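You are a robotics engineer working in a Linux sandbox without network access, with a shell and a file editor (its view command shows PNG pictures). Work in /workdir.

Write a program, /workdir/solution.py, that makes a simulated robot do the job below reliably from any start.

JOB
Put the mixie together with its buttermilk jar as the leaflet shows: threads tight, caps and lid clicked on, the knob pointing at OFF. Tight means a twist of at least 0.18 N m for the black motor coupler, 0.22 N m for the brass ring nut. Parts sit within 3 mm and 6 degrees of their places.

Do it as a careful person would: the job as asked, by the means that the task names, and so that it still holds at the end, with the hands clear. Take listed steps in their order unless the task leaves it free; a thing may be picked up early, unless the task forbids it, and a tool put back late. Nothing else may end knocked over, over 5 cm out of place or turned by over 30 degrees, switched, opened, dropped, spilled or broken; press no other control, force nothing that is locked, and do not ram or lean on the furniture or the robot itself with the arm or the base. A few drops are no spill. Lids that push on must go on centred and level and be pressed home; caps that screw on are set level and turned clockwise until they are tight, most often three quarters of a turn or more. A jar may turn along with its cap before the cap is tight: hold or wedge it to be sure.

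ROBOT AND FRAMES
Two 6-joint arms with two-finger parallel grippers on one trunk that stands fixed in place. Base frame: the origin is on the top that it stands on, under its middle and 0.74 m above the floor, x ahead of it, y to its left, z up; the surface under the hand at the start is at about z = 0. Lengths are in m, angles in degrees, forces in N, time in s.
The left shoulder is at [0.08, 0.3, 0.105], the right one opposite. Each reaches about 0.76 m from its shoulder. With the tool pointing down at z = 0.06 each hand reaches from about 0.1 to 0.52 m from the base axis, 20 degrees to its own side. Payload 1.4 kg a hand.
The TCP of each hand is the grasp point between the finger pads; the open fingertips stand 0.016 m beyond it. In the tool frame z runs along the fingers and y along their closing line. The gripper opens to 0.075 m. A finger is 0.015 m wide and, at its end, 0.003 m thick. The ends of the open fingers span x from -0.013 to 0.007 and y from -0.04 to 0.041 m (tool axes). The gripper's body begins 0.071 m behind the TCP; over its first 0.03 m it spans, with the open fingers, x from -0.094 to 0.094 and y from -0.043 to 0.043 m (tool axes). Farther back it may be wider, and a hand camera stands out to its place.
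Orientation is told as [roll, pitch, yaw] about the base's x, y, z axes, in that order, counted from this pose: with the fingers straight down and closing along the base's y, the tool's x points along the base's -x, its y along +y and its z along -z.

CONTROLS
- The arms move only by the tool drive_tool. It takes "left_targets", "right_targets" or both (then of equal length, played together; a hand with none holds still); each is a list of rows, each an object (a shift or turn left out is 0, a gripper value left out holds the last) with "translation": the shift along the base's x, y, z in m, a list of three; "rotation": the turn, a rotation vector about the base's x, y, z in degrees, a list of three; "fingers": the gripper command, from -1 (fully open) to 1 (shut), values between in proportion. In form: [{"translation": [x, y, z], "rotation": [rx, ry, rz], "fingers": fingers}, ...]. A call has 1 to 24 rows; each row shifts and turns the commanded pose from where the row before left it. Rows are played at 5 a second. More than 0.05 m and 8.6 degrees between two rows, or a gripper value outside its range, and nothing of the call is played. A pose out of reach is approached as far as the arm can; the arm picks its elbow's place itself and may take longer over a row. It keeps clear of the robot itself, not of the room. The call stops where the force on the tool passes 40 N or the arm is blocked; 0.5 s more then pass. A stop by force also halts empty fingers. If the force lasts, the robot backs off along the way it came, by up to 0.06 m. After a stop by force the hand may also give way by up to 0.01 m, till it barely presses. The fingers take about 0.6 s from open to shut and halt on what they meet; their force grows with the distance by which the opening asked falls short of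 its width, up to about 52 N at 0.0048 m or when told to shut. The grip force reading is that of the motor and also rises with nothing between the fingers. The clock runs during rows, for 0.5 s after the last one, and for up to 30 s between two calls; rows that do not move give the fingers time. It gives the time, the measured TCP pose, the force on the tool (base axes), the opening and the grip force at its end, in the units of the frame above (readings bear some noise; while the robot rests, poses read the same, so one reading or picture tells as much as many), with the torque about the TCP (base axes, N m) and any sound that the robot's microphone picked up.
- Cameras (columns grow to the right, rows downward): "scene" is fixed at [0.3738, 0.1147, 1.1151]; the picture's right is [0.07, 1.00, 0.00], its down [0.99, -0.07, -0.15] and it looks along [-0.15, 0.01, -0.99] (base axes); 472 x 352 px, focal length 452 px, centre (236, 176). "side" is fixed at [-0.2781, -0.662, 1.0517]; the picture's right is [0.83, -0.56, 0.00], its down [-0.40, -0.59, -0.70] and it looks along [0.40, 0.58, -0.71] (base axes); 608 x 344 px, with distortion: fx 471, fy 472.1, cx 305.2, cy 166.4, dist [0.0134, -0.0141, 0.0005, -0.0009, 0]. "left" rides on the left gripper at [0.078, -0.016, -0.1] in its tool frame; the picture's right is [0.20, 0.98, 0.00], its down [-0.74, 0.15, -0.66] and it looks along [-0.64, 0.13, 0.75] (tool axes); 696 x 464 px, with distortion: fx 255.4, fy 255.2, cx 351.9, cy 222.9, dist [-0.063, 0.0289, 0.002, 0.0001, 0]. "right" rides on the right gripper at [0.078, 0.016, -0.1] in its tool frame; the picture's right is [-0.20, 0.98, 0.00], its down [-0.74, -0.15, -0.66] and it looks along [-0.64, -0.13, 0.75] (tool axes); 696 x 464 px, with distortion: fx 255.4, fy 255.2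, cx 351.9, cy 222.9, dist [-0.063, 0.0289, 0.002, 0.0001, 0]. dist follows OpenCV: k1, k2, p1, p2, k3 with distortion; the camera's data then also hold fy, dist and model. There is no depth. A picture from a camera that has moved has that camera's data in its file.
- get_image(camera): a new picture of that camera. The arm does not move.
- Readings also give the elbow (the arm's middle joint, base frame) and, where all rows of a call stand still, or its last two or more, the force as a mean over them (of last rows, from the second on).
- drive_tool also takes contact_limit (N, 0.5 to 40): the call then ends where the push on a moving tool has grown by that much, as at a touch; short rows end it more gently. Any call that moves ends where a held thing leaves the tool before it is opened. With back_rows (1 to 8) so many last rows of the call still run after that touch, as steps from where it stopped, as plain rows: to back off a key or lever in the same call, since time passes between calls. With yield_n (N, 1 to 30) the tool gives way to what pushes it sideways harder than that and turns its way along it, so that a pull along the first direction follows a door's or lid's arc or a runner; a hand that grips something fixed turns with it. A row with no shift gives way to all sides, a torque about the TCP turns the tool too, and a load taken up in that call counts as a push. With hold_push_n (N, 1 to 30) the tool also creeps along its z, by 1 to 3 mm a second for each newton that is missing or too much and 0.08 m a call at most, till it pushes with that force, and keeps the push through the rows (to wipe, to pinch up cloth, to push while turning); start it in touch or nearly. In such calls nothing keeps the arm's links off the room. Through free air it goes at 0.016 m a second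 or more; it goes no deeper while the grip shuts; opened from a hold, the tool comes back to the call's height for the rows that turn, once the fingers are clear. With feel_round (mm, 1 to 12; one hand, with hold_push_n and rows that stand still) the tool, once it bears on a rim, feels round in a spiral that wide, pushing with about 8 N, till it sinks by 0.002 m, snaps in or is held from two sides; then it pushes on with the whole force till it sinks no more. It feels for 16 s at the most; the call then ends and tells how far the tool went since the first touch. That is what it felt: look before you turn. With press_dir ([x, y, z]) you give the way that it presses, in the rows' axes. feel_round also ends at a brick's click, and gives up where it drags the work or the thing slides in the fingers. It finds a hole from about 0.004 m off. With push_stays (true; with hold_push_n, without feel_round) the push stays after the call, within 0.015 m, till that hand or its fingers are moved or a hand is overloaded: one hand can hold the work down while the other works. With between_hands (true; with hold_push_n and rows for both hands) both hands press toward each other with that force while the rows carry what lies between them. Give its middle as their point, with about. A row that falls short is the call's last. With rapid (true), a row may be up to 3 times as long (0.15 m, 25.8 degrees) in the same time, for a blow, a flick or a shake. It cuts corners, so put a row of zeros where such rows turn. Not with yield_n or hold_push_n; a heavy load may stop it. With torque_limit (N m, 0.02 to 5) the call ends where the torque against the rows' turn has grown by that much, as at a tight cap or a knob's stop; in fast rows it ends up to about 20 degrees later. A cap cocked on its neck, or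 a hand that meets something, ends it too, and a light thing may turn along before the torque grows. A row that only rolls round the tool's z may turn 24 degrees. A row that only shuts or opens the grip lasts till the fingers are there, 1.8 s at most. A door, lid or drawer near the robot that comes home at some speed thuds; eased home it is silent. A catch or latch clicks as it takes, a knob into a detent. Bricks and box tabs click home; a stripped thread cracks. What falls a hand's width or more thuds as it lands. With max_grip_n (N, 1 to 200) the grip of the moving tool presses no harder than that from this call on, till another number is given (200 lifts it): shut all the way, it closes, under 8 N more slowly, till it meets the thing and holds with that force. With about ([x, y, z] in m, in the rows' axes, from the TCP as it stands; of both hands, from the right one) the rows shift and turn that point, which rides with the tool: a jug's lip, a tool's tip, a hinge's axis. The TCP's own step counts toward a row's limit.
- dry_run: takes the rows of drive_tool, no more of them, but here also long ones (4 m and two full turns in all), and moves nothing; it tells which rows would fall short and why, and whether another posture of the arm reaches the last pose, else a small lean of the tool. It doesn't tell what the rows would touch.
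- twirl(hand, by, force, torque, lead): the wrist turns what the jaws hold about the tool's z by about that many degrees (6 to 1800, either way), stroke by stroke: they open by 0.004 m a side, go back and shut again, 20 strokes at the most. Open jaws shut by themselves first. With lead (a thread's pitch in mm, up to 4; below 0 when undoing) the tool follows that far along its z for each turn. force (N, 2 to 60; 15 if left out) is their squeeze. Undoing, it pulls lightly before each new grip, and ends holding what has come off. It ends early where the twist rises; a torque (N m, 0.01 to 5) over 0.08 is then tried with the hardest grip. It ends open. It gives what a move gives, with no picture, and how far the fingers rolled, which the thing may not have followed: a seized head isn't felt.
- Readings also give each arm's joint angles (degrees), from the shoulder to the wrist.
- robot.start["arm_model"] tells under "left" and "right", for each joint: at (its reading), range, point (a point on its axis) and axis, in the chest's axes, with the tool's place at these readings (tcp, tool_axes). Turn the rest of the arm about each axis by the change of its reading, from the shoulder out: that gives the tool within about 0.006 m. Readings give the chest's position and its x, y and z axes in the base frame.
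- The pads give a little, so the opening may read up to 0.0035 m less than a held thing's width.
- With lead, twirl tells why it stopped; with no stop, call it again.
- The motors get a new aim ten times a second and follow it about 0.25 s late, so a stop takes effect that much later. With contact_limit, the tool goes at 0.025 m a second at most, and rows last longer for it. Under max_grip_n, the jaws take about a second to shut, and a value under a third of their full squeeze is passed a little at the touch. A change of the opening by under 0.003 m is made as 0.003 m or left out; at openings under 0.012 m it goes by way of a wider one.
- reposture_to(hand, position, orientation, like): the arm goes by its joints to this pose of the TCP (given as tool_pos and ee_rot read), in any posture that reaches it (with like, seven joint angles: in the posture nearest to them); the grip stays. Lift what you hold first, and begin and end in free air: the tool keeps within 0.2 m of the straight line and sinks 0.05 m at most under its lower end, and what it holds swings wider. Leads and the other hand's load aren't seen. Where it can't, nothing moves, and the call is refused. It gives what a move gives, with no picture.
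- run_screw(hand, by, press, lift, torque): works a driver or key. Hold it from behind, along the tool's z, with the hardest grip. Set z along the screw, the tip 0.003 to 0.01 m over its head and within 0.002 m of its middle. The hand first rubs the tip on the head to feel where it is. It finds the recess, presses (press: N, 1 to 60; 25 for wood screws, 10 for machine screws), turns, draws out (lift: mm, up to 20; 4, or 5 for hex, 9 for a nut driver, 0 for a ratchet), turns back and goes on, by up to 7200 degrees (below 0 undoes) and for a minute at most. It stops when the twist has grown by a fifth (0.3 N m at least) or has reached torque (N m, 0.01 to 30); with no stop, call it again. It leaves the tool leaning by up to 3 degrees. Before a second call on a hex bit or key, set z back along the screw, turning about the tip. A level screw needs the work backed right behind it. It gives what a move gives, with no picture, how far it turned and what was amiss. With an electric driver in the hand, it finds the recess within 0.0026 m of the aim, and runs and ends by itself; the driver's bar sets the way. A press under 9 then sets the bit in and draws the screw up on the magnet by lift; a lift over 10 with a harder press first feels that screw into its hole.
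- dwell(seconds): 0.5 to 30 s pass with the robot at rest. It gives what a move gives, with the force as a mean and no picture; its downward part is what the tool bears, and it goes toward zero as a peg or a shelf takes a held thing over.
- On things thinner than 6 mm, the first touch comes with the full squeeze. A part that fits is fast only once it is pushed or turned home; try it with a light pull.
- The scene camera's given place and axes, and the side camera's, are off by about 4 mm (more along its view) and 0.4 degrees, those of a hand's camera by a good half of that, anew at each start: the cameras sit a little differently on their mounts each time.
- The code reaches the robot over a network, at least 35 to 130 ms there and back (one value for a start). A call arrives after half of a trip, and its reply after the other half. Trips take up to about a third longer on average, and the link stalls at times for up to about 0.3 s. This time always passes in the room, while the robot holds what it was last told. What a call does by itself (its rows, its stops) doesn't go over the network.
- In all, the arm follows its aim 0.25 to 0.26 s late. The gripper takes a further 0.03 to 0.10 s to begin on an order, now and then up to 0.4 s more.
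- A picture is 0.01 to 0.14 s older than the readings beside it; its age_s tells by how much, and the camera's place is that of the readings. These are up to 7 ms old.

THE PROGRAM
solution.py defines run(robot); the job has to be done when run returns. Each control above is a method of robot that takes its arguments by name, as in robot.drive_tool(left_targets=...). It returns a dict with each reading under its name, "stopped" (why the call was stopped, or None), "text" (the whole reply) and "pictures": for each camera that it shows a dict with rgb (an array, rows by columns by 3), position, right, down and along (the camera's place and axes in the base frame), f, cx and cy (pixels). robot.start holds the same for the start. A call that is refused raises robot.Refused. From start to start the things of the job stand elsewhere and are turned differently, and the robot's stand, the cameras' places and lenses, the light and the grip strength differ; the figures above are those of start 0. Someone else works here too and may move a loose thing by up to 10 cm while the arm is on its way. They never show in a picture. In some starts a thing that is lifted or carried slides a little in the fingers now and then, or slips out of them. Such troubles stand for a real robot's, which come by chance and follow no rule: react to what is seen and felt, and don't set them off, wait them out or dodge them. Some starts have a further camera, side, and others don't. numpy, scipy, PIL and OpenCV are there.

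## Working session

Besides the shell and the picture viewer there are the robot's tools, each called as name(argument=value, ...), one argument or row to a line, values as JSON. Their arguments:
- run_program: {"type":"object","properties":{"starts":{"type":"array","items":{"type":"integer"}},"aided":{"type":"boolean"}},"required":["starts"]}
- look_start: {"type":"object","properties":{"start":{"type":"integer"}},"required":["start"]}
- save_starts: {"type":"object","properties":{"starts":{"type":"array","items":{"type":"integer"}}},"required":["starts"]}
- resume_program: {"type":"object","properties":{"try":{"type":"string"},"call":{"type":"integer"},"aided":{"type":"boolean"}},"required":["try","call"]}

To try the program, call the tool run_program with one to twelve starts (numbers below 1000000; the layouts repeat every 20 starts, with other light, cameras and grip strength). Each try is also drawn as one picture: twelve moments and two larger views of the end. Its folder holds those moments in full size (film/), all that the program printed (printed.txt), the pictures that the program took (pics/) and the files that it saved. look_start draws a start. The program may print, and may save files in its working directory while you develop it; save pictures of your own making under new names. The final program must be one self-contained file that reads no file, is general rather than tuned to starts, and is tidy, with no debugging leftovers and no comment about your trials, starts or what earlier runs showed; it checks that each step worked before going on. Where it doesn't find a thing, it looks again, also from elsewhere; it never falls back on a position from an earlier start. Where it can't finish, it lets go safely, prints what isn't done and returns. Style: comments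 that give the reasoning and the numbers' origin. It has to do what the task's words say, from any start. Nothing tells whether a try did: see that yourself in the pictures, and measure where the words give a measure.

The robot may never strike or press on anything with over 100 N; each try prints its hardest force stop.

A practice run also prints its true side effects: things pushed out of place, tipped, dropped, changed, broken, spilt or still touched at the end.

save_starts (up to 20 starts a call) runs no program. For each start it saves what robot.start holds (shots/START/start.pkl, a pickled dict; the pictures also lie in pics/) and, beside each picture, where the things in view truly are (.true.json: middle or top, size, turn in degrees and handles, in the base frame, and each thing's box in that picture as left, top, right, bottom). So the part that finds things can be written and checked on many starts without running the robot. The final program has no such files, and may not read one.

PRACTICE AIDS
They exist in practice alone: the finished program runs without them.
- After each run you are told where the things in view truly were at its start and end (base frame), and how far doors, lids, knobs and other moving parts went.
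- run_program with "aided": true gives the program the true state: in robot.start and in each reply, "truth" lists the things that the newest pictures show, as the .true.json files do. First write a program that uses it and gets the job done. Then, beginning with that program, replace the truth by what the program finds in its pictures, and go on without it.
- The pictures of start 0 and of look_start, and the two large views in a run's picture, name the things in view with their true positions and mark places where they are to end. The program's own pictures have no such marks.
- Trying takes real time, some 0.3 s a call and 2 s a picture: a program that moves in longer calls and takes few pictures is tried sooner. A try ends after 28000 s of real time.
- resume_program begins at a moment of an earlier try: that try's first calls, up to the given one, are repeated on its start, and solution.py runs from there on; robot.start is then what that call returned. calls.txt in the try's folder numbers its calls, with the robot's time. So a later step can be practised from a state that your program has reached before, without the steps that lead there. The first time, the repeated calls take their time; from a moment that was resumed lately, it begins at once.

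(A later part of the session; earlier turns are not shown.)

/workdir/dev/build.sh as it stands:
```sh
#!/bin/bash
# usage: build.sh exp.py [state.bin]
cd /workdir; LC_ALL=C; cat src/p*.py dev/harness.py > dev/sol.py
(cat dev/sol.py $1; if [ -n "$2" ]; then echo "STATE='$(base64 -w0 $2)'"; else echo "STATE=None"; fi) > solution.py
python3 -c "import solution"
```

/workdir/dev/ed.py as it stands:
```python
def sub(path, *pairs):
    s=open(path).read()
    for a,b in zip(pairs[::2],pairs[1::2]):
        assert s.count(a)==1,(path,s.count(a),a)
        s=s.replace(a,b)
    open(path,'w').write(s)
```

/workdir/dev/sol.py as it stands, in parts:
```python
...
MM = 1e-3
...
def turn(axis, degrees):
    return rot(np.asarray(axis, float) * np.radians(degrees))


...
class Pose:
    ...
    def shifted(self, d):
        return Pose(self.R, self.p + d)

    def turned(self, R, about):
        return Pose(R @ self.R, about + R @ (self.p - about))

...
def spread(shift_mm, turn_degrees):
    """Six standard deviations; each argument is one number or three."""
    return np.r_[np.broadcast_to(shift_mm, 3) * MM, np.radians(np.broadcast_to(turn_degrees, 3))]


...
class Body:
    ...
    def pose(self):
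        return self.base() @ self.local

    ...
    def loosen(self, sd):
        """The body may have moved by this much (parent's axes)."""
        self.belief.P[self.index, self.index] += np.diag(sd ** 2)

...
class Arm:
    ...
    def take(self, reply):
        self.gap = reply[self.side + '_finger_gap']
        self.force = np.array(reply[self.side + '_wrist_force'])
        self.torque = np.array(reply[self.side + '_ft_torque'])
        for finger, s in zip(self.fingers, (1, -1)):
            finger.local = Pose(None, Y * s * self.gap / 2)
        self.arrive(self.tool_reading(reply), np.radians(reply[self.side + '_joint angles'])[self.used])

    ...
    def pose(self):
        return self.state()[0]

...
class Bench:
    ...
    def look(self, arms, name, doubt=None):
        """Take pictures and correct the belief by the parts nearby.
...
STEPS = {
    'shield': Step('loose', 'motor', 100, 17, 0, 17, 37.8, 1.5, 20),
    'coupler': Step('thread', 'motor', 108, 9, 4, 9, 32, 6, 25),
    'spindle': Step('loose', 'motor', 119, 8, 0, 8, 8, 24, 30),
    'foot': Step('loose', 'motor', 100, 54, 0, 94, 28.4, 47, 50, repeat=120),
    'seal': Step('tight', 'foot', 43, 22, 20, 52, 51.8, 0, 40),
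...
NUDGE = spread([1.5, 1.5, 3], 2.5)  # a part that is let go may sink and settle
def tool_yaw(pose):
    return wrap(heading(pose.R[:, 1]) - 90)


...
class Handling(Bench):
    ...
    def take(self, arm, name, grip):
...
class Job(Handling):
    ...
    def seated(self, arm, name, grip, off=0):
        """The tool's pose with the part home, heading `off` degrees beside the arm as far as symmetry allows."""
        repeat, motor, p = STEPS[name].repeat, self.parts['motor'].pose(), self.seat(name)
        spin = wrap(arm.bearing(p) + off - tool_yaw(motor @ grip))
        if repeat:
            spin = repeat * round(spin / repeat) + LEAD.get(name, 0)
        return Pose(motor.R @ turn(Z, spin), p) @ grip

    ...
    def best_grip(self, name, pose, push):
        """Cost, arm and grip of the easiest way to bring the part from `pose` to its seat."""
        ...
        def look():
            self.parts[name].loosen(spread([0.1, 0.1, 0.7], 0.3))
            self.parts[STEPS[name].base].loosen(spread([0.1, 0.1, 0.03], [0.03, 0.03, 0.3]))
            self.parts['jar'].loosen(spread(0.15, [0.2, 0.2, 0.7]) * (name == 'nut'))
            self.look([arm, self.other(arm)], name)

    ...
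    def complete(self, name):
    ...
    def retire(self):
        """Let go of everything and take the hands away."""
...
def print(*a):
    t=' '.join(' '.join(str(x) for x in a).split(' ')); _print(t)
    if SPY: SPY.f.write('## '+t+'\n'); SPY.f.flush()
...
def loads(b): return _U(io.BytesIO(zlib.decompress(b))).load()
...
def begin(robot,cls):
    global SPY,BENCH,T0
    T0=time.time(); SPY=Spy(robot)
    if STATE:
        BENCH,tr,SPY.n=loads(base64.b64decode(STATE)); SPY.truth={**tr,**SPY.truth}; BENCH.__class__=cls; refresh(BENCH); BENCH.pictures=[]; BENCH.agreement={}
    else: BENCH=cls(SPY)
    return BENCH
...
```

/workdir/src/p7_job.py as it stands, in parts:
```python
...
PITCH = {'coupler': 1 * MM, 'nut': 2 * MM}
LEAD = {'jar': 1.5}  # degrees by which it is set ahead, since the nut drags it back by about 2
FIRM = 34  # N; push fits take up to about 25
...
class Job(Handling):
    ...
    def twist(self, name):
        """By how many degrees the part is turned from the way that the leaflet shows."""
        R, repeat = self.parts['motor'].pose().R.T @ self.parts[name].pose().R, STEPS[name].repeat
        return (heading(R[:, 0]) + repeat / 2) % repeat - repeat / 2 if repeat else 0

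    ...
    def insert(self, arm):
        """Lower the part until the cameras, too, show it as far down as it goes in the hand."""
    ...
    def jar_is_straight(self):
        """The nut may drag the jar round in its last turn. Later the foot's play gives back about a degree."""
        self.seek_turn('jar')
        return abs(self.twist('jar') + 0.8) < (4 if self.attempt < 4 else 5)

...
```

run_program(
  starts=[229,0,236,237,238,239,240,241,242,243,245,248],
  aided=true,
)

```text
start 229: the program ran to its end; ended at 1475 s after 815 calls; force stops 0; side effects: none; picture: runs/042_start229/film.png
truly, at the start (base frame, m): mixie motor middle [0.277, 0.11, 0.059], turned -92.0 degrees; grey drip shield middle [0.242, -0.065, 0.008], turned -90.0 degrees; jar spindle middle [0.242, -0.225, 0.042], turned -90.0 degrees; black jar foot middle [0.227, 0.48, 0.037], turned -85.0 degrees; red seal middle [0.223, 0.304, 0.015], turned -85.0 degrees; steel mixie jar middle [0.396, 0.462, 0.038], turned -85.0 degrees; orange spacer middle [0.313, 0.311, 0.016], turned -85.0 degrees; wavy whipper middle [0.332, -0.16, 0.01], turned -90.0 degrees; black motor coupler middle [0.242, -0.145, 0.014], turned -90.0 degrees; brass ring nut middle [0.332, -0.07, 0.01], turned -90.0 degrees; blue spindle cap middle [0.332, -0.25, 0.013], turned -90.0 degrees; white jar lid middle [0.442, -0.11, 0.018], turned -90.0 degrees; red lid stopper middle [0.447, -0.26, 0.015], turned -90.0 degrees; speed knob middle [0.408, 0.318, 0.013], turned -85.0 degrees; teal tray middle [0.325, 0.412, 0.011], turned -85.0 degrees; dark green tray middle [0.357, -0.17, 0.007], turned -90.0 degrees
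truly, at the end (base frame, m): mixie motor middle [0.277, 0.11, 0.059], turned -92.0 degrees; grey drip shield middle [0.307, 0.11, 0.104], turned -63.0 degrees; jar spindle middle [0.307, 0.109, 0.157], turned -59.0 degrees; black jar foot middle [0.305, 0.106, 0.133], turned 148.0 degrees; red seal middle [0.306, 0.109, 0.145], turned -156.0 degrees; steel mixie jar middle [0.307, 0.088, 0.182], turned -89.0 degrees; orange spacer middle [0.307, 0.109, 0.169], turned -126.0 degrees; wavy whipper middle [0.307, 0.109, 0.179], turned -59.0 degrees; black motor coupler middle [0.307, 0.109, 0.117], turned -46.0 degrees; brass ring nut middle [0.307, 0.109, 0.157], turned -96.0 degrees; blue spindle cap middle [0.307, 0.109, 0.194], turned -64.0 degrees; white jar lid middle [0.307, 0.109, 0.224], turned -82.0 degrees; red lid stopper middle [0.307, 0.109, 0.24], turned -38.0 degrees; speed knob middle [0.195, 0.113, 0.051], turned -93.0 degrees; dishcloth middle [0.156, -0.497, 0.019], its own corners [[0.114, -0.474, 0.001], [0.111, -0.553, 0.007], [0.253, -0.544, 0.002], [0.3, -0.422, 0.001]], 27% lying open; teal tray middle [0.325, 0.412, 0.011], turned -85.0 degrees
DONE
real 2571 cpu 227

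start 0: the program ran to its end; ended at 1500 s after 835 calls; force stops 0; side effects: none; picture: runs/042_start0/film.png
truly, at the start (base frame, m): mixie motor middle [0.332, 0.091, 0.059], turned -88.0 degrees; grey drip shield middle [0.242, -0.065, 0.008], turned -90.0 degrees; jar spindle middle [0.242, -0.225, 0.042], turned -90.0 degrees; black jar foot middle [0.242, 0.464, 0.037], turned -90.0 degrees; red seal middle [0.224, 0.29, 0.015], turned -90.0 degrees; steel mixie jar middle [0.41, 0.432, 0.038], turned -90.0 degrees; orange spacer middle [0.314, 0.289, 0.016], turned -90.0 degrees; wavy whipper middle [0.332, -0.16, 0.01], turned -90.0 degrees; black motor coupler middle [0.242, -0.145, 0.014], turned -90.0 degrees; brass ring nut middle [0.332, -0.07, 0.01], turned -90.0 degrees; blue spindle cap middle [0.332, -0.25, 0.013], turned -90.0 degrees; white jar lid middle [0.442, -0.11, 0.018], turned -90.0 degrees; red lid stopper middle [0.447, -0.26, 0.015], turned -90.0 degrees; speed knob middle [0.409, 0.289, 0.013], turned -90.0 degrees; teal tray middle [0.334, 0.389, 0.011], turned -90.0 degrees; dark green tray middle [0.357, -0.17, 0.007], turned -90.0 degrees
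truly, at the end (base frame, m): mixie motor middle [0.332, 0.091, 0.059], turned -88.0 degrees; grey drip shield middle [0.362, 0.093, 0.104], turned -59.0 degrees; black jar foot middle [0.361, 0.09, 0.133], turned 152.0 degrees; red seal middle [0.362, 0.091, 0.145], turned -152.0 degrees; steel mixie jar middle [0.363, 0.07, 0.182], turned -87.0 degrees; orange spacer middle [0.362, 0.092, 0.169], turned -121.0 degrees; black motor coupler middle [0.362, 0.093, 0.117], turned -55.0 degrees; brass ring nut middle [0.362, 0.092, 0.157], turned -93.0 degrees; blue spindle cap middle [0.362, 0.093, 0.194], turned -58.0 degrees; white jar lid middle [0.362, 0.091, 0.224], turned -93.0 degrees; red lid stopper middle [0.362, 0.091, 0.24], turned -25.0 degrees; speed knob middle [0.249, 0.088, 0.051], turned -88.0 degrees; dishcloth middle [0.156, -0.497, 0.019], its own corners [[0.114, -0.474, 0.001], [0.111, -0.553, 0.007], [0.253, -0.544, 0.002], [0.3, -0.422, 0.001]], 27% lying open; teal tray middle [0.334, 0.389, 0.011], turned -90.0 degrees; dark green tray middle [0.357, -0.17, 0.007], turned -90.0 degrees
jar: the jar is not home
DONE
real 2756 cpu 259

start 236: the program ran to its end; ended at 1504 s after 817 calls; force stops 0; side effects: none; picture: runs/042_start236/film.png
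truly, at the start (base frame, m): mixie motor middle [0.313, 0.103, 0.059], turned -83.0 degrees; grey drip shield middle [0.227, -0.067, 0.008], turned -91.0 degrees; jar spindle middle [0.223, -0.227, 0.042], turned -91.0 degrees; black jar foot middle [0.217, 0.48, 0.037], turned -82.0 degrees; red seal middle [0.224, 0.304, 0.015], turned -82.0 degrees; steel mixie jar middle [0.387, 0.473, 0.038], turned -82.0 degrees; orange spacer middle [0.313, 0.317, 0.016], turned -82.0 degrees; wavy whipper middle [0.315, -0.164, 0.01], turned -91.0 degrees; black motor coupler middle [0.225, -0.147, 0.014], turned -91.0 degrees; brass ring nut middle [0.317, -0.074, 0.01], turned -91.0 degrees; blue spindle cap middle [0.313, -0.254, 0.013], turned -91.0 degrees; white jar lid middle [0.426, -0.117, 0.018], turned -91.0 degrees; red lid stopper middle [0.427, -0.267, 0.015], turned -91.0 degrees; speed knob middle [0.407, 0.33, 0.013], turned -82.0 degrees; dark green tray middle [0.34, -0.174, 0.007], turned -91.0 degrees; teal tray middle [0.319, 0.419, 0.011], turned -82.0 degrees
truly, at the end (base frame, m): mixie motor middle [0.313, 0.103, 0.059], turned -83.0 degrees; grey drip shield middle [0.342, 0.107, 0.104], turned -59.0 degrees; jar spindle middle [0.343, 0.106, 0.157], turned -53.0 degrees; black jar foot middle [0.342, 0.104, 0.133], turned 157.0 degrees; red seal middle [0.342, 0.107, 0.145], turned -148.0 degrees; steel mixie jar middle [0.346, 0.084, 0.182], turned -83.0 degrees; orange spacer middle [0.343, 0.106, 0.169], turned -108.0 degrees; wavy whipper middle [0.343, 0.106, 0.179], turned -63.0 degrees; black motor coupler middle [0.343, 0.107, 0.117], turned -59.0 degrees; brass ring nut middle [0.343, 0.106, 0.157], turned -79.0 degrees; white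 jar lid middle [0.343, 0.105, 0.224], turned -78.0 degrees; red lid stopper middle [0.343, 0.105, 0.24], turned -11.0 degrees; speed knob middle [0.23, 0.093, 0.051], turned -83.0 degrees; dishcloth middle [0.156, -0.497, 0.019], its own corners [[0.114, -0.474, 0.001], [0.111, -0.553, 0.007], [0.253, -0.544, 0.002], [0.3, -0.422, 0.001]], 27% lying open; teal tray middle [0.319, 0.419, 0.011], turned -82.0 degrees; dark green tray middle [0.34, -0.174, 0.007], turned -91.0 degrees
DONE
real 2731 cpu 244

start 237: the program ran to its end; ended at 1551 s after 820 calls; force stops 0; side effects: none; picture: runs/042_start237/film.png
truly, at the start (base frame, m): mixie motor middle [0.305, 0.104, 0.059], turned -92.0 degrees; grey drip shield middle [0.229, -0.068, 0.008], turned -91.0 degrees; jar spindle middle [0.228, -0.228, 0.042], turned -91.0 degrees; black jar foot middle [0.242, 0.468, 0.037], turned -93.0 degrees; red seal middle [0.216, 0.294, 0.015], turned -93.0 degrees; steel mixie jar middle [0.408, 0.429, 0.038], turned -93.0 degrees; orange spacer middle [0.306, 0.29, 0.016], turned -93.0 degrees; wavy whipper middle [0.318, -0.164, 0.01], turned -91.0 degrees; black motor coupler middle [0.228, -0.148, 0.014], turned -91.0 degrees; brass ring nut middle [0.319, -0.074, 0.01], turned -91.0 degrees; blue spindle cap middle [0.317, -0.254, 0.013], turned -91.0 degrees; white jar lid middle [0.429, -0.115, 0.018], turned -91.0 degrees; red lid stopper middle [0.432, -0.265, 0.015], turned -91.0 degrees; speed knob middle [0.401, 0.285, 0.013], turned -93.0 degrees; teal tray middle [0.331, 0.389, 0.011], turned -93.0 degrees; dark green tray middle [0.343, -0.174, 0.007], turned -91.0 degrees
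truly, at the end (base frame, m): mixie motor middle [0.305, 0.104, 0.059], turned -92.0 degrees; grey drip shield middle [0.335, 0.104, 0.104], turned -60.0 degrees; jar spindle middle [0.335, 0.104, 0.157], turned -59.0 degrees; black jar foot middle [0.333, 0.101, 0.133], turned 148.0 degrees; red seal middle [0.334, 0.103, 0.145], turned -157.0 degrees; steel mixie jar middle [0.334, 0.082, 0.182], turned -90.0 degrees; orange spacer middle [0.335, 0.104, 0.169], turned -126.0 degrees; wavy whipper middle [0.335, 0.104, 0.179], turned -60.0 degrees; black motor coupler middle [0.335, 0.104, 0.117], turned -56.0 degrees; brass ring nut middle [0.335, 0.103, 0.157], turned -79.0 degrees; white jar lid middle [0.334, 0.103, 0.224], turned -92.0 degrees; speed knob middle [0.222, 0.107, 0.051], turned -92.0 degrees; dishcloth middle [0.156, -0.497, 0.019], its own corners [[0.114, -0.474, 0.001], [0.111, -0.553, 0.007], [0.253, -0.544, 0.002], [0.3, -0.422, 0.001]], 27% lying open; teal tray middle [0.331, 0.389, 0.011], turned -93.0 degrees; dark green tray middle [0.343, -0.174, 0.007], turned -91.0 degrees
jar: the jar is not home
DONE
real 2779 cpu 254

start 238: the program ran to its end; ended at 1575 s after 855 calls; force stops 0; side effects: none; picture: runs/042_start238/film.png
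truly, at the start (base frame, m): mixie motor middle [0.291, 0.092, 0.059], turned -88.0 degrees; grey drip shield middle [0.242, -0.065, 0.008], turned -90.0 degrees; jar spindle middle [0.242, -0.225, 0.042], turned -90.0 degrees; black jar foot middle [0.254, 0.496, 0.037], turned -95.0 degrees; red seal middle [0.22, 0.323, 0.015], turned -95.0 degrees; steel mixie jar middle [0.418, 0.449, 0.038], turned -95.0 degrees; orange spacer middle [0.309, 0.314, 0.016], turned -95.0 degrees; wavy whipper middle [0.332, -0.16, 0.01], turned -90.0 degrees; black motor coupler middle [0.242, -0.145, 0.014], turned -90.0 degrees; brass ring nut middle [0.332, -0.07, 0.01], turned -90.0 degrees; blue spindle cap middle [0.332, -0.25, 0.013], turned -90.0 degrees; white jar lid middle [0.442, -0.11, 0.018], turned -90.0 degrees; red lid stopper middle [0.447, -0.26, 0.015], turned -90.0 degrees; speed knob middle [0.404, 0.305, 0.013], turned -95.0 degrees; teal tray middle [0.339, 0.412, 0.011], turned -95.0 degrees; dark green tray middle [0.357, -0.17, 0.007], turned -90.0 degrees
truly, at the end (base frame, m): mixie motor middle [0.292, 0.092, 0.059], turned -88.0 degrees; grey drip shield middle [0.322, 0.094, 0.104], turned -62.0 degrees; black jar foot middle [0.321, 0.091, 0.133], turned 152.0 degrees; red seal middle [0.321, 0.093, 0.145], turned -175.0 degrees; steel mixie jar middle [0.323, 0.071, 0.182], turned -89.0 degrees; orange spacer middle [0.322, 0.093, 0.169], turned -140.0 degrees; wavy whipper middle [0.322, 0.093, 0.179], turned -64.0 degrees; black motor coupler middle [0.322, 0.094, 0.117], turned -44.0 degrees; brass ring nut middle [0.322, 0.093, 0.157], turned -143.0 degrees; blue spindle cap middle [0.321, 0.093, 0.194], turned -62.0 degrees;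 white jar lid middle [0.322, 0.092, 0.224], turned -96.0 degrees; red lid stopper middle [0.322, 0.092, 0.24], turned -39.0 degrees; speed knob middle [0.209, 0.089, 0.051], turned -87.0 degrees; dishcloth middle [0.156, -0.497, 0.019], its own corners [[0.114, -0.474, 0.001], [0.111, -0.553, 0.007], [0.253, -0.544, 0.002], [0.3, -0.422, 0.001]], 27% lying open; teal tray middle [0.339, 0.412, 0.011], turned -96.0 degrees; dark green tray middle [0.357, -0.17, 0.007], turned -90.0 degrees
DONE
real 2677 cpu 227

start 239: the program ran to its end; ended at 1933 s after 1078 calls; force stops 0; side effects: none; picture: runs/042_start239/film.png
truly, at the start (base frame, m): mixie motor middle [0.333, 0.108, 0.059], turned -80.0 degrees; grey drip shield middle [0.242, -0.065, 0.008], turned -90.0 degrees; jar spindle middle [0.242, -0.225, 0.042], turned -90.0 degrees; black jar foot middle [0.243, 0.494, 0.037], turned -94.0 degrees; red seal middle [0.212, 0.321, 0.015], turned -94.0 degrees; steel mixie jar middle [0.407, 0.451, 0.038], turned -94.0 degrees; orange spacer middle [0.302, 0.314, 0.016], turned -94.0 degrees; wavy whipper middle [0.332, -0.16, 0.01], turned -90.0 degrees; black motor coupler middle [0.242, -0.145, 0.014], turned -90.0 degrees; brass ring nut middle [0.332, -0.07, 0.01], turned -90.0 degrees; blue spindle cap middle [0.332, -0.25, 0.013], turned -90.0 degrees; white jar lid middle [0.442, -0.11, 0.018], turned -90.0 degrees; red lid stopper middle [0.447, -0.26, 0.015], turned -90.0 degrees; speed knob middle [0.397, 0.307, 0.013], turned -94.0 degrees; teal tray middle [0.329, 0.412, 0.011], turned -94.0 degrees; dark green tray middle [0.357, -0.17, 0.007], turned -90.0 degrees
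truly, at the end (base frame, m): mixie motor middle [0.333, 0.108, 0.059], turned -80.0 degrees; grey drip shield middle [0.363, 0.113, 0.104], turned -56.0 degrees; black jar foot middle [0.362, 0.11, 0.133], turned 160.0 degrees; red seal middle [0.363, 0.113, 0.145], turned -179.0 degrees; steel mixie jar middle [0.368, 0.092, 0.182], turned -78.0 degrees; orange spacer middle [0.363, 0.113, 0.169], turned -131.0 degrees; black motor coupler middle [0.363, 0.113, 0.117], turned -41.0 degrees; brass ring nut middle [0.363, 0.112, 0.157], turned -75.0 degrees; blue spindle cap middle [0.363, 0.113, 0.194], turned -59.0 degrees; white jar lid middle [0.364, 0.113, 0.224], turned -80.0 degrees; red lid stopper middle [0.364, 0.113, 0.24], turned -8.0 degrees; speed knob middle [0.251, 0.095, 0.051], turned -81.0 degrees; dishcloth middle [0.156, -0.497, 0.019], its own corners [[0.114, -0.474, 0.001], [0.111, -0.553, 0.007], [0.253, -0.544, 0.002], [0.3, -0.422, 0.001]], 27% lying open; teal tray middle [0.329, 0.413, 0.011], turned -94.0 degrees; dark green tray middle [0.357, -0.17, 0.007], turned -90.0 degrees
nut: the jar has turned
nut: the jar has left its place
lid: the lid slipped out of the fingers
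DONE
real 3324 cpu 306

start 240: the program ran to its end; ended at 1574 s after 875 calls; force stops 0; side effects: none; picture: runs/042_start240/film.png
truly, at the start (base frame, m): mixie motor middle [0.332, 0.091, 0.059], turned -88.0 degrees; grey drip shield middle [0.242, -0.065, 0.008], turned -90.0 degrees; jar spindle middle [0.242, -0.225, 0.042], turned -90.0 degrees; black jar foot middle [0.242, 0.464, 0.037], turned -90.0 degrees; red seal middle [0.224, 0.29, 0.015], turned -90.0 degrees; steel mixie jar middle [0.41, 0.432, 0.038], turned -90.0 degrees; orange spacer middle [0.314, 0.289, 0.016], turned -90.0 degrees; wavy whipper middle [0.332, -0.16, 0.01], turned -90.0 degrees; black motor coupler middle [0.242, -0.145, 0.014], turned -90.0 degrees; brass ring nut middle [0.332, -0.07, 0.01], turned -90.0 degrees; blue spindle cap middle [0.332, -0.25, 0.013], turned -90.0 degrees; white jar lid middle [0.442, -0.11, 0.018], turned -90.0 degrees; red lid stopper middle [0.447, -0.26, 0.015], turned -90.0 degrees; speed knob middle [0.409, 0.289, 0.013], turned -90.0 degrees; teal tray middle [0.334, 0.389, 0.011], turned -90.0 degrees; dark green tray middle [0.357, -0.17, 0.007], turned -90.0 degrees
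truly, at the end (base frame, m): mixie motor middle [0.332, 0.091, 0.059], turned -88.0 degrees; grey drip shield middle [0.361, 0.093, 0.104], turned -60.0 degrees; jar spindle middle [0.362, 0.092, 0.157], turned -57.0 degrees; black jar foot middle [0.361, 0.09, 0.133], turned 152.0 degrees; red seal middle [0.362, 0.091, 0.145], turned -150.0 degrees; steel mixie jar middle [0.364, 0.072, 0.182], turned -86.0 degrees; orange spacer middle [0.362, 0.092, 0.169], turned -103.0 degrees; wavy whipper middle [0.362, 0.092, 0.179], turned -58.0 degrees; black motor coupler middle [0.362, 0.092, 0.117], turned -55.0 degrees; brass ring nut middle [0.362, 0.092, 0.157], turned -84.0 degrees; blue spindle cap middle [0.362, 0.092, 0.194], turned -59.0 degrees; white jar lid middle [0.362, 0.093, 0.224], turned -92.0 degrees; red lid stopper middle [0.362, 0.093, 0.24], turned -16.0 degrees; speed knob middle [0.249, 0.088, 0.051], turned -88.0 degrees; dishcloth middle [0.156, -0.497, 0.019], its own corners [[0.114, -0.474, 0.001], [0.111, -0.553, 0.007], [0.253, -0.544, 0.002], [0.3, -0.422, 0.001]], 27% lying open; teal tray middle [0.334, 0.389, 0.011], turned -90.0 degrees
DONE
real 2748 cpu 253

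start 241: the program ran to its end; ended at 1545 s after 833 calls; force stops 0; side effects: none; picture: runs/042_start241/film.png
truly, at the start (base frame, m): mixie motor middle [0.301, 0.121, 0.059], turned -87.0 degrees; grey drip shield middle [0.226, -0.063, 0.008], turned -91.0 degrees; jar spindle middle [0.224, -0.223, 0.042], turned -91.0 degrees; black jar foot middle [0.257, 0.502, 0.037], turned -95.0 degrees; red seal middle [0.224, 0.33, 0.015], turned -95.0 degrees; steel mixie jar middle [0.421, 0.455, 0.038], turned -95.0 degrees; orange spacer middle [0.313, 0.321, 0.016], turned -95.0 degrees; wavy whipper middle [0.315, -0.159, 0.01], turned -91.0 degrees; black motor coupler middle [0.225, -0.143, 0.014], turned -91.0 degrees; brass ring nut middle [0.316, -0.069, 0.01], turned -91.0 degrees; blue spindle cap middle [0.314, -0.249, 0.013], turned -91.0 degrees; white jar lid middle [0.426, -0.111, 0.018], turned -91.0 degrees; red lid stopper middle [0.428, -0.261, 0.015], turned -91.0 degrees; speed knob middle [0.408, 0.312, 0.013], turned -95.0 degrees; teal tray middle [0.342, 0.419, 0.011], turned -95.0 degrees; dark green tray middle [0.34, -0.17, 0.007], turned -91.0 degrees
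truly, at the end (base frame, m): mixie motor middle [0.301, 0.121, 0.059], turned -87.0 degrees; grey drip shield middle [0.331, 0.123, 0.104], turned -57.0 degrees; jar spindle middle [0.331, 0.123, 0.157], turned -55.0 degrees; black jar foot middle [0.33, 0.12, 0.133], turned 154.0 degrees; red seal middle [0.33, 0.122, 0.145], turned -171.0 degrees; steel mixie jar middle [0.332, 0.101, 0.182], turned -86.0 degrees; orange spacer middle [0.331, 0.123, 0.169], turned -134.0 degrees; wavy whipper middle [0.331, 0.123, 0.179], turned -59.0 degrees; black motor coupler middle [0.331, 0.123, 0.117], turned -53.0 degrees; brass ring nut middle [0.331, 0.122, 0.157], turned -78.0 degrees; blue spindle cap middle [0.331, 0.123, 0.194], turned -59.0 degrees; white jar lid middle [0.33, 0.122, 0.224], turned -76.0 degrees; red lid stopper middle [0.33, 0.122, 0.24], turned -8.0 degrees; speed knob middle [0.218, 0.116, 0.051], turned -87.0 degrees; dishcloth middle [0.156, -0.497, 0.019], its own corners [[0.114, -0.474, 0.001], [0.111, -0.553, 0.007], [0.253, -0.544, 0.002], [0.3, -0.422, 0.001]], 27% lying open; teal tray middle [0.342, 0.419, 0.011], turned -95.0 degrees
DONE
real 2658 cpu 236

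start 242: the program ran to its end; ended at 1511 s after 847 calls; force stops 0; side effects: none; picture: runs/042_start242/film.png
truly, at the start (base frame, m): mixie motor middle [0.311, 0.114, 0.059], turned -99.0 degrees; grey drip shield middle [0.238, -0.062, 0.008], turned -91.0 degrees; jar spindle middle [0.235, -0.222, 0.042], turned -91.0 degrees; black jar foot middle [0.232, 0.497, 0.037], turned -87.0 degrees; red seal middle [0.225, 0.321, 0.015], turned -87.0 degrees; steel mixie jar middle [0.401, 0.476, 0.038], turned -87.0 degrees; orange spacer middle [0.315, 0.326, 0.016], turned -87.0 degrees; wavy whipper middle [0.326, -0.158, 0.01], turned -91.0 degrees; black motor coupler middle [0.237, -0.142, 0.014], turned -91.0 degrees; brass ring nut middle [0.328, -0.069, 0.01], turned -91.0 degrees; blue spindle cap middle [0.325, -0.248, 0.013], turned -91.0 degrees; white jar lid middle [0.437, -0.111, 0.018], turned -91.0 degrees; red lid stopper middle [0.439, -0.261, 0.015], turned -91.0 degrees; speed knob middle [0.41, 0.332, 0.013], turned -87.0 degrees; dark green tray middle [0.351, -0.169, 0.007], turned -91.0 degrees; teal tray middle [0.329, 0.427, 0.011], turned -87.0 degrees
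truly, at the end (base frame, m): mixie motor middle [0.311, 0.114, 0.059], turned -99.0 degrees; grey drip shield middle [0.341, 0.109, 0.104], turned -60.0 degrees; black jar foot middle [0.339, 0.107, 0.133], turned 140.0 degrees; red seal middle [0.339, 0.109, 0.145], turned -159.0 degrees; steel mixie jar middle [0.337, 0.087, 0.182], turned -99.0 degrees; orange spacer middle [0.34, 0.109, 0.169], turned -146.0 degrees; black motor coupler middle [0.341, 0.109, 0.117], turned -57.0 degrees; brass ring nut middle [0.34, 0.109, 0.157], turned -80.0 degrees; blue spindle cap middle [0.34, 0.109, 0.194], turned -61.0 degrees; white jar lid middle [0.34, 0.107, 0.224], turned -92.0 degrees; red lid stopper middle [0.34, 0.107, 0.24], turned -16.0 degrees; speed knob middle [0.229, 0.127, 0.051], turned -99.0 degrees; dishcloth middle [0.156, -0.497, 0.019], its own corners [[0.114, -0.474, 0.001], [0.111, -0.553, 0.007], [0.253, -0.544, 0.002], [0.3, -0.422, 0.001]], 27% lying open; teal tray middle [0.329, 0.427, 0.011], turned -87.0 degrees; dark green tray middle [0.351, -0.169, 0.007], turned -91.0 degrees
jar: the jar is not home
DONE
real 2619 cpu 248

start 243: the program ran to its end; ended at 1616 s after 858 calls; force stops 0; side effects: none; picture: runs/042_start243/film.png
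truly, at the start (base frame, m): mixie motor middle [0.305, 0.099, 0.059], turned -90.0 degrees; grey drip shield middle [0.238, -0.063, 0.008], turned -93.0 degrees; jar spindle middle [0.23, -0.222, 0.042], turned -93.0 degrees; black jar foot middle [0.233, 0.467, 0.037], turned -91.0 degrees; red seal middle [0.213, 0.292, 0.015], turned -91.0 degrees; steel mixie jar middle [0.4, 0.433, 0.038], turned -91.0 degrees; orange spacer middle [0.303, 0.291, 0.016], turned -91.0 degrees; wavy whipper middle [0.323, -0.162, 0.01], turned -93.0 degrees; black motor coupler middle [0.234, -0.142, 0.014], turned -93.0 degrees; brass ring nut middle [0.327, -0.072, 0.01], turned -93.0 degrees; blue spindle cap middle [0.318, -0.252, 0.013], turned -93.0 degrees; white jar lid middle [0.435, -0.118, 0.018], turned -93.0 degrees; red lid stopper middle [0.433, -0.268, 0.015], turned -93.0 degrees; speed knob middle [0.398, 0.289, 0.013], turned -91.0 degrees; teal tray middle [0.324, 0.39, 0.011], turned -91.0 degrees; dark green tray middle [0.347, -0.173, 0.007], turned -93.0 degrees
truly, at the end (base frame, m): mixie motor middle [0.305, 0.099, 0.059], turned -90.0 degrees; grey drip shield middle [0.334, 0.099, 0.104], turned -62.0 degrees; jar spindle middle [0.335, 0.099, 0.157], turned -58.0 degrees; black jar foot middle [0.334, 0.096, 0.133], turned 150.0 degrees; red seal middle [0.334, 0.099, 0.145], turned -154.0 degrees; steel mixie jar middle [0.335, 0.077, 0.182], turned -89.0 degrees; wavy whipper middle [0.336, 0.099, 0.179], turned -65.0 degrees; blue spindle cap middle [0.335, 0.099, 0.194], turned -64.0 degrees; white jar lid middle [0.334, 0.098, 0.224], turned -96.0 degrees; red lid stopper middle [0.334, 0.098, 0.24], turned -18.0 degrees; speed knob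 middle [0.222, 0.098, 0.051], turned -90.0 degrees; dishcloth middle [0.156, -0.497, 0.019], its own corners [[0.114, -0.474, 0.001], [0.111, -0.553, 0.007], [0.253, -0.544, 0.002], [0.3, -0.422, 0.001]], 27% lying open; teal tray middle [0.324, 0.39, 0.011], turned -91.0 degrees; dark green tray middle [0.347, -0.173, 0.007], turned -93.0 degrees; cream tray middle [0.33, -0.5, -0.217], turned -90.0 degrees
coupler: the coupler was moved
DONE
real 2771 cpu 253

start 245: the program ran to its end; ended at 1496 s after 853 calls; force stops 0; side effects: none; picture: runs/042_start245/film.png
truly, at the start (base frame, m): mixie motor middle [0.27, 0.007, 0.059], turned -95.0 degrees; grey drip shield middle [0.236, -0.159, 0.008], turned -92.0 degrees; jar spindle middle [0.231, -0.319, 0.042], turned -92.0 degrees; black jar foot middle [0.24, 0.357, 0.037], turned -92.0 degrees; red seal middle [0.217, 0.183, 0.015], turned -92.0 degrees; steel mixie jar middle [0.406, 0.321, 0.038], turned -92.0 degrees; orange spacer middle [0.307, 0.18, 0.016], turned -92.0 degrees; wavy whipper middle [0.323, -0.257, 0.01], turned -92.0 degrees; black motor coupler middle [0.234, -0.239, 0.014], turned -92.0 degrees; brass ring nut middle [0.326, -0.167, 0.01], turned -92.0 degrees; blue spindle cap middle [0.32, -0.347, 0.013], turned -92.0 degrees; white jar lid middle [0.435, -0.21, 0.018], turned -92.0 degrees; red lid stopper middle [0.435, -0.36, 0.015], turned -92.0 degrees; speed knob middle [0.402, 0.178, 0.013], turned -92.0 degrees; dark green tray middle [0.348, -0.268, 0.007], turned -92.0 degrees; teal tray middle [0.33, 0.28, 0.011], turned -92.0 degrees
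truly, at the end (base frame, m): mixie motor middle [0.27, 0.007, 0.059], turned -95.0 degrees; jar spindle middle [0.299, 0.004, 0.157], turned -3.0 degrees; black jar foot middle [0.298, 0.001, 0.133], turned 146.0 degrees; red seal middle [0.299, 0.004, 0.145], turned -124.0 degrees; steel mixie jar middle [0.299, -0.018, 0.182], turned -90.0 degrees; orange spacer middle [0.3, 0.004, 0.169], turned -117.0 degrees; wavy whipper middle [0.3, 0.004, 0.179], turned -48.0 degrees; black motor coupler middle [0.3, 0.004, 0.117], turned -42.0 degrees; brass ring nut middle [0.299, 0.003, 0.157], turned -74.0 degrees; blue spindle cap middle [0.299, 0.004, 0.194], turned -27.0 degrees; white jar lid middle [0.299, 0.003, 0.224], turned -52.0 degrees; red lid stopper middle [0.299, 0.003, 0.24], turned -28.0 degrees; speed knob middle [0.187, 0.013, 0.051], turned -96.0 degrees; dishcloth middle [0.156, -0.597, 0.019], its own corners [[0.114, -0.574, 0.001], [0.111, -0.653, 0.007], [0.253, -0.644, 0.002], [0.3, -0.522, 0.001]], 27% lying open; teal tray middle [0.33, 0.28, 0.011], turned -92.0 degrees; dark green tray middle [0.348, -0.268, 0.007], turned -92.0 degrees
DONE
real 2612 cpu 234

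start 248: the program ran to its end; ended at 1681 s after 976 calls; force stops 0; side effects: none; picture: runs/042_start248/film.png
truly, at the start (base frame, m): mixie motor middle [0.287, 0.0, 0.059], turned -89.0 degrees; grey drip shield middle [0.226, -0.17, 0.008], turned -87.0 degrees; jar spindle middle [0.235, -0.329, 0.042], turned -87.0 degrees; black jar foot middle [0.212, 0.348, 0.037], turned -81.0 degrees; red seal middle [0.221, 0.172, 0.015], turned -81.0 degrees; steel mixie jar middle [0.383, 0.342, 0.038], turned -81.0 degrees; orange spacer middle [0.31, 0.185, 0.016], turned -81.0 degrees; wavy whipper middle [0.321, -0.26, 0.01], turned -87.0 degrees; black motor coupler middle [0.23, -0.25, 0.014], turned -87.0 degrees; brass ring nut middle [0.316, -0.17, 0.01], turned -87.0 degrees; blue spindle cap middle [0.326, -0.35, 0.013], turned -87.0 degrees; white jar lid middle [0.428, -0.204, 0.018], turned -87.0 degrees; red lid stopper middle [0.441, -0.353, 0.015], turned -87.0 degrees; speed knob middle [0.404, 0.2, 0.013], turned -81.0 degrees; dark green tray middle [0.346, -0.268, 0.007], turned -87.0 degrees; teal tray middle [0.315, 0.287, 0.011], turned -81.0 degrees
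truly, at the end (base frame, m): mixie motor middle [0.287, 0.0, 0.059], turned -89.0 degrees; grey drip shield middle [0.317, 0.001, 0.104], turned -75.0 degrees; jar spindle middle [0.317, 0.0, 0.157], turned -12.0 degrees; black jar foot middle [0.316, -0.002, 0.133], turned 151.0 degrees; steel mixie jar middle [0.317, -0.021, 0.182], turned -90.0 degrees; orange spacer middle [0.317, 0.0, 0.169], turned -115.0 degrees; wavy whipper middle [0.317, 0.0, 0.179], turned -47.0 degrees; black motor coupler middle [0.317, 0.0, 0.117], turned -22.0 degrees; brass ring nut middle [0.317, 0.0, 0.157], turned -59.0 degrees; blue spindle cap middle [0.317, 0.0, 0.194], turned -27.0 degrees; white jar lid middle [0.317, 0.001, 0.224], turned -53.0 degrees; red lid stopper middle [0.317, 0.001, 0.24], turned -30.0 degrees; speed knob middle [0.204, -0.002, 0.051], turned -90.0 degrees; dishcloth middle [0.156, -0.597, 0.019], its own corners [[0.114, -0.574, 0.001], [0.111, -0.653, 0.007], [0.253, -0.644, 0.002], [0.3, -0.522, 0.001]], 27% lying open; teal tray middle [0.315, 0.287, 0.011], turned -81.0 degrees; dark green tray middle [0.347, -0.268, 0.007], turned -87.0 degrees
coupler: the coupler has slid in the fingers
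DONE
real 2820 cpu 249
```

```bash
cd /workdir && cp old/final_038.py solution.py && cat dev/jd.py && python3 dev/jd.py 042 2>&1 | cut -c1-260
```

```text
import sys,glob,re; sys.path.insert(0,'/workdir/dev')
from ov import *
for d in sorted(sum((glob.glob(f'runs/{r}*') for r in sys.argv[1:]),[])):
    L=open(d+'/calls.log').read(); o=[]
    for t,n in re.findall(r'CHECKPOINT ([a-z ]+?) (\d+) t',L):
        if t in ('nut','nut down','spacer','end') or t=='jar' and o:
            b,tr,_=loads(open(f'{d}/state_{n}.bin','rb').read())
            o.append(f"{t.replace(' ','_')}:{b.twist('jar'):.1f}/{wrap(tr['jar']['yaw']-tr['motor']['yaw']):.0f}"+(b.parts['nut'].parent.side[0] if t=='nut down' else ''))
    print(d[5:],' '.join(o))
042_start0 nut:2.2/2 nut_down:1.8/2l spacer:-0.5/0 end:0.3/1
042_start229 nut:3.8/4 nut_down:3.9/4l spacer:1.6/2 end:1.9/3
042_start236 nut:2.1/1 nut_down:1.2/1l spacer:-1.7/-2 end:-0.8/0
042_start237 nut:3.2/4 nut_down:3.3/4l spacer:0.7/1 end:1.2/2
042_start238 nut:1.9/2 nut_down:1.5/2l spacer:-1.7/-2 end:-1.6/-1
042_start239 nut:1.9/1 nut_down:1.5/1l nut:-4.8/-6 nut_down:-4.9/-5l jar:-1.4/-2 nut:3.4/2 nut_down:2.7/2l spacer:0.8/0 end:2.3/2
042_start240 nut:2.3/2 nut_down:1.8/2l spacer:0.2/0 end:0.9/2
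042_start241 nut:1.4/1 nut_down:1.2/1l spacer:-1.4/-1 end:-0.9/1
042_start242 nut:1.5/2 nut_down:1.2/1l spacer:-1.2/-1 end:-0.5/0
042_start243 nut:2.0/2 nut_down:1.7/2l spacer:-0.5/0 end:0.4/1
042_start245 nut:2.7/2 nut_down:2.4/2r spacer:2.5/3 end:2.7/5
042_start248 nut:1.3/1 nut_down:1.2/1r spacer:-2.1/-2 end:-2.4/-1
```

```bash
cd /workdir && python3 - <<'E'
import sys; sys.path.insert(0,'dev')
from ed import sub
sub('src/p7_job.py', "LEAD = {'jar': 1.5}  # degrees by which it is set ahead, since the nut drags it back by about 2", "LEAD = {'jar': 1.0}  # degrees by which it is set ahead, since it ends about that far back once the nut is tight")
sub('src/p7_job.py', "abs(self.twist('jar') + 0.8) < (4 if self.attempt < 4 else 5)", "abs(self.twist('jar') + 1.2) < (3.7 if self.attempt < 4 else 5)")
E
sed -n 705,738p runs/038_start229/calls.txt | tr '\n' ';'; echo; grep CHECKPOINT runs/042_start229/calls.log | tail -6; ls runs/038_start229/pics | grep png | tail -24 | tr '\n' ' '
```

```text
705 1246.7 s drive_tool;706 1248.5 s drive_tool;707 1248.6 s get_image;708 1248.7 s get_image;709 1251.2 s drive_tool;710 1252.8 s drive_tool;711 1255.2 s drive_tool;712 1257.2 s drive_tool;713 1260.7 s drive_tool;714 1262.3 s drive_tool;715 1264.3 s drive_tool;716 1266.3 s drive_tool;717 1268.3 s drive_tool;718 1271.7 s drive_tool;719 1271.8 s get_image;720 1271.9 s get_image;721 1274.1 s drive_tool;722 1276.0 s drive_tool;723 1276.0 s get_image;724 1276.1 s get_image;725 1282.4 s drive_tool;726 1287.2 s drive_tool;727 1293.1 s drive_tool;728 1295.7 s drive_tool;729 1295.8 s get_image;730 1299.0 s drive_tool;731 1305.1 s drive_tool;732 1309.3 s drive_tool;733 1309.3 s get_image;734 1320.2 s drive_tool;735 1320.3 s get_image;736 1322.0 s drive_tool;737 1322.0 s get_image;738 1324.0 s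 drive_tool;
#  CHECKPOINT stopper over 728 t 1298.6 real 2274
#  CHECKPOINT stopper down 740 t 1321.8 real 2342
#  CHECKPOINT knob 744 t 1326.2 real 2349
#  CHECKPOINT knob over 791 t 1425.9 real 2482
#  CHECKPOINT knob down 803 t 1447.2 real 2551
#  CHECKPOINT end 807 t 1452.8 real 2559
756_left.png 758_right.png 759_left.png 765_right.png 766_left.png 777_right.png 778_left.png 781_right.png 782_left.png 788_left.png 792_left.png 794_left.png 796_left.png 798_left.png 802_left.png 806_left.png 809_left.png 810_right.png 812_left.png 813_right.png 820_left.png 821_right.png 834_left.png 835_right.png 
```

```bash
cd /workdir && cat > dev/e13.py <<'E'
def main(robot):
    b=begin(robot,Job)
    for a in b.arms:
        a.take(robot.start); a.command=a.read; a.trim=np.zeros(6); a.shut=False
    m=b.parts['motor']; p=m.pose().shifted(np.array([-95.5,23.5,0])*MM)
    m.local=p.turned(turn(Z,2),p.p); m.loosen(spread([3,3,.1],[.1,.1,1.5]))
    b.look(b.arms,'motor'); b.look(b.arms,'lid',NUDGE)
    try: b.complete('knob'); print('DONE')
    except Failed as e: print('GAVE UP',e)
    b.retire()
E
dev/build.sh dev/e13.py runs/042_start229/state_744.bin
```

```text
(no output)
```

resume_program(
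  try="038_start229",
  call=722,
  aided=true,
)

```text
start 229: the program ran to its end; ended at 1409 s after 63 calls; force stops 0; side effects: none; picture: runs/043_start229/film.png
truly, at the start (base frame, m): mixie motor middle [0.277, 0.11, 0.059], turned -92.0 degrees; grey drip shield middle [0.242, -0.065, 0.008], turned -90.0 degrees; jar spindle middle [0.242, -0.225, 0.042], turned -90.0 degrees; black jar foot middle [0.227, 0.48, 0.037], turned -85.0 degrees; red seal middle [0.223, 0.304, 0.015], turned -85.0 degrees; steel mixie jar middle [0.396, 0.462, 0.038], turned -85.0 degrees; orange spacer middle [0.313, 0.311, 0.016], turned -85.0 degrees; wavy whipper middle [0.332, -0.16, 0.01], turned -90.0 degrees; black motor coupler middle [0.242, -0.145, 0.014], turned -90.0 degrees; brass ring nut middle [0.332, -0.07, 0.01], turned -90.0 degrees; blue spindle cap middle [0.332, -0.25, 0.013], turned -90.0 degrees; white jar lid middle [0.442, -0.11, 0.018], turned -90.0 degrees; red lid stopper middle [0.447, -0.26, 0.015], turned -90.0 degrees; speed knob middle [0.408, 0.318, 0.013], turned -85.0 degrees; teal tray middle [0.325, 0.412, 0.011], turned -85.0 degrees; dark green tray middle [0.357, -0.17, 0.007], turned -90.0 degrees
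truly, at the end (base frame, m): mixie motor middle [0.181, 0.132, 0.059], turned -90.0 degrees; grey drip shield middle [0.211, 0.133, 0.104], turned -73.0 degrees; jar spindle middle [0.211, 0.132, 0.157], turned -63.0 degrees; black jar foot middle [0.21, 0.13, 0.133], turned 150.0 degrees; red seal middle [0.211, 0.132, 0.145], turned -166.0 degrees; steel mixie jar middle [0.211, 0.111, 0.182], turned -89.0 degrees; orange spacer middle [0.211, 0.132, 0.169], turned -137.0 degrees; wavy whipper middle [0.211, 0.132, 0.179], turned -73.0 degrees; black motor coupler middle [0.212, 0.133, 0.117], turned -69.0 degrees; brass ring nut middle [0.211, 0.132, 0.157], turned -107.0 degrees; blue spindle cap middle [0.211, 0.132, 0.194], turned -30.0 degrees; white jar lid middle [0.21, 0.132, 0.224], turned -91.0 degrees; red lid stopper middle [0.21, 0.132, 0.24], turned -25.0 degrees; speed knob middle [0.099, 0.132, 0.051], turned -90.0 degrees; dishcloth middle [0.156, -0.497, 0.019], its own corners [[0.114, -0.474, 0.001], [0.111, -0.553, 0.007], [0.253, -0.544, 0.002], [0.3, -0.422, 0.001]], 27% lying open; teal tray middle [0.325, 0.412, 0.011], turned -85.0 degrees
DONE
real 217 cpu 22
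```

```bash
cd /workdir && grep 'CHECKPOINT knob [0-9]' runs/042_start245/calls.log && N=$(grep 'CHECKPOINT knob [0-9]' runs/042_start245/calls.log | awk '{print $4}') && cat > dev/e14.py <<'E'
def main(robot):
    b=begin(robot,Job)
    STEPS['knob'].leans=(8,10)
    try: b.complete('knob'); print('DONE')
    except Failed as e: print('GAVE UP',e)
    b.retire()
E
dev/build.sh dev/e14.py runs/042_start245/state_$N.bin && python3 - <<E
import sys; sys.path.insert(0,'dev')
from c1 import *
b,tr,_=loads(open('runs/042_start245/state_$N.bin','rb').read())
STEPS['knob'].leans=(8,10); b.attempt=0
c,a,g=b.best_grip('knob',b.parts['knob'].pose(),14); print(c,a.side,g and tool_yaw(b.seated(a,'knob',g)))
E
```

```text
#  CHECKPOINT knob 793 t 1365.7 real 2435
19.219354657942695 left -128.44064437686313
```

resume_program(
  try="042_start245",
  call=793,
  aided=true,
)

```text
start 245: the program ran to its end; ended at 1489 s after 61 calls; force stops 0; side effects: none; picture: runs/044_start245/film.png
truly, at the start (base frame, m): mixie motor middle [0.27, 0.007, 0.059], turned -95.0 degrees; grey drip shield middle [0.236, -0.159, 0.008], turned -92.0 degrees; jar spindle middle [0.231, -0.319, 0.042], turned -92.0 degrees; black jar foot middle [0.24, 0.357, 0.037], turned -92.0 degrees; red seal middle [0.217, 0.183, 0.015], turned -92.0 degrees; steel mixie jar middle [0.406, 0.321, 0.038], turned -92.0 degrees; orange spacer middle [0.307, 0.18, 0.016], turned -92.0 degrees; wavy whipper middle [0.323, -0.257, 0.01], turned -92.0 degrees; black motor coupler middle [0.234, -0.239, 0.014], turned -92.0 degrees; brass ring nut middle [0.326, -0.167, 0.01], turned -92.0 degrees; blue spindle cap middle [0.32, -0.347, 0.013], turned -92.0 degrees; white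 jar lid middle [0.435, -0.21, 0.018], turned -92.0 degrees; red lid stopper middle [0.435, -0.36, 0.015], turned -92.0 degrees; speed knob middle [0.402, 0.178, 0.013], turned -92.0 degrees; dark green tray middle [0.348, -0.268, 0.007], turned -92.0 degrees; teal tray middle [0.33, 0.28, 0.011], turned -92.0 degrees
truly, at the end (base frame, m): mixie motor middle [0.27, 0.007, 0.059], turned -95.0 degrees; jar spindle middle [0.299, 0.004, 0.157], turned -3.0 degrees; black jar foot middle [0.298, 0.001, 0.133], turned 146.0 degrees; red seal middle [0.299, 0.004, 0.145], turned -124.0 degrees; steel mixie jar middle [0.299, -0.018, 0.182], turned -90.0 degrees; orange spacer middle [0.3, 0.004, 0.169], turned -117.0 degrees; wavy whipper middle [0.3, 0.004, 0.179], turned -48.0 degrees; black motor coupler middle [0.3, 0.004, 0.117], turned -42.0 degrees; brass ring nut middle [0.299, 0.003, 0.157], turned -74.0 degrees; blue spindle cap middle [0.299, 0.004, 0.194], turned -27.0 degrees; white jar lid middle [0.299, 0.003, 0.224], turned -52.0 degrees; red lid stopper middle [0.299, 0.003, 0.24], turned -28.0 degrees; speed knob middle [0.187, 0.013, 0.051], turned -96.0 degrees; dishcloth middle [0.156, -0.597, 0.019], its own corners [[0.114, -0.574, 0.001], [0.111, -0.653, 0.007], [0.253, -0.644, 0.002], [0.3, -0.522, 0.001]], 27% lying open; teal tray middle [0.33, 0.28, 0.011], turned -92.0 degrees; dark green tray middle [0.348, -0.268, 0.007], turned -92.0 degrees
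DONE
real 164 cpu 15
```

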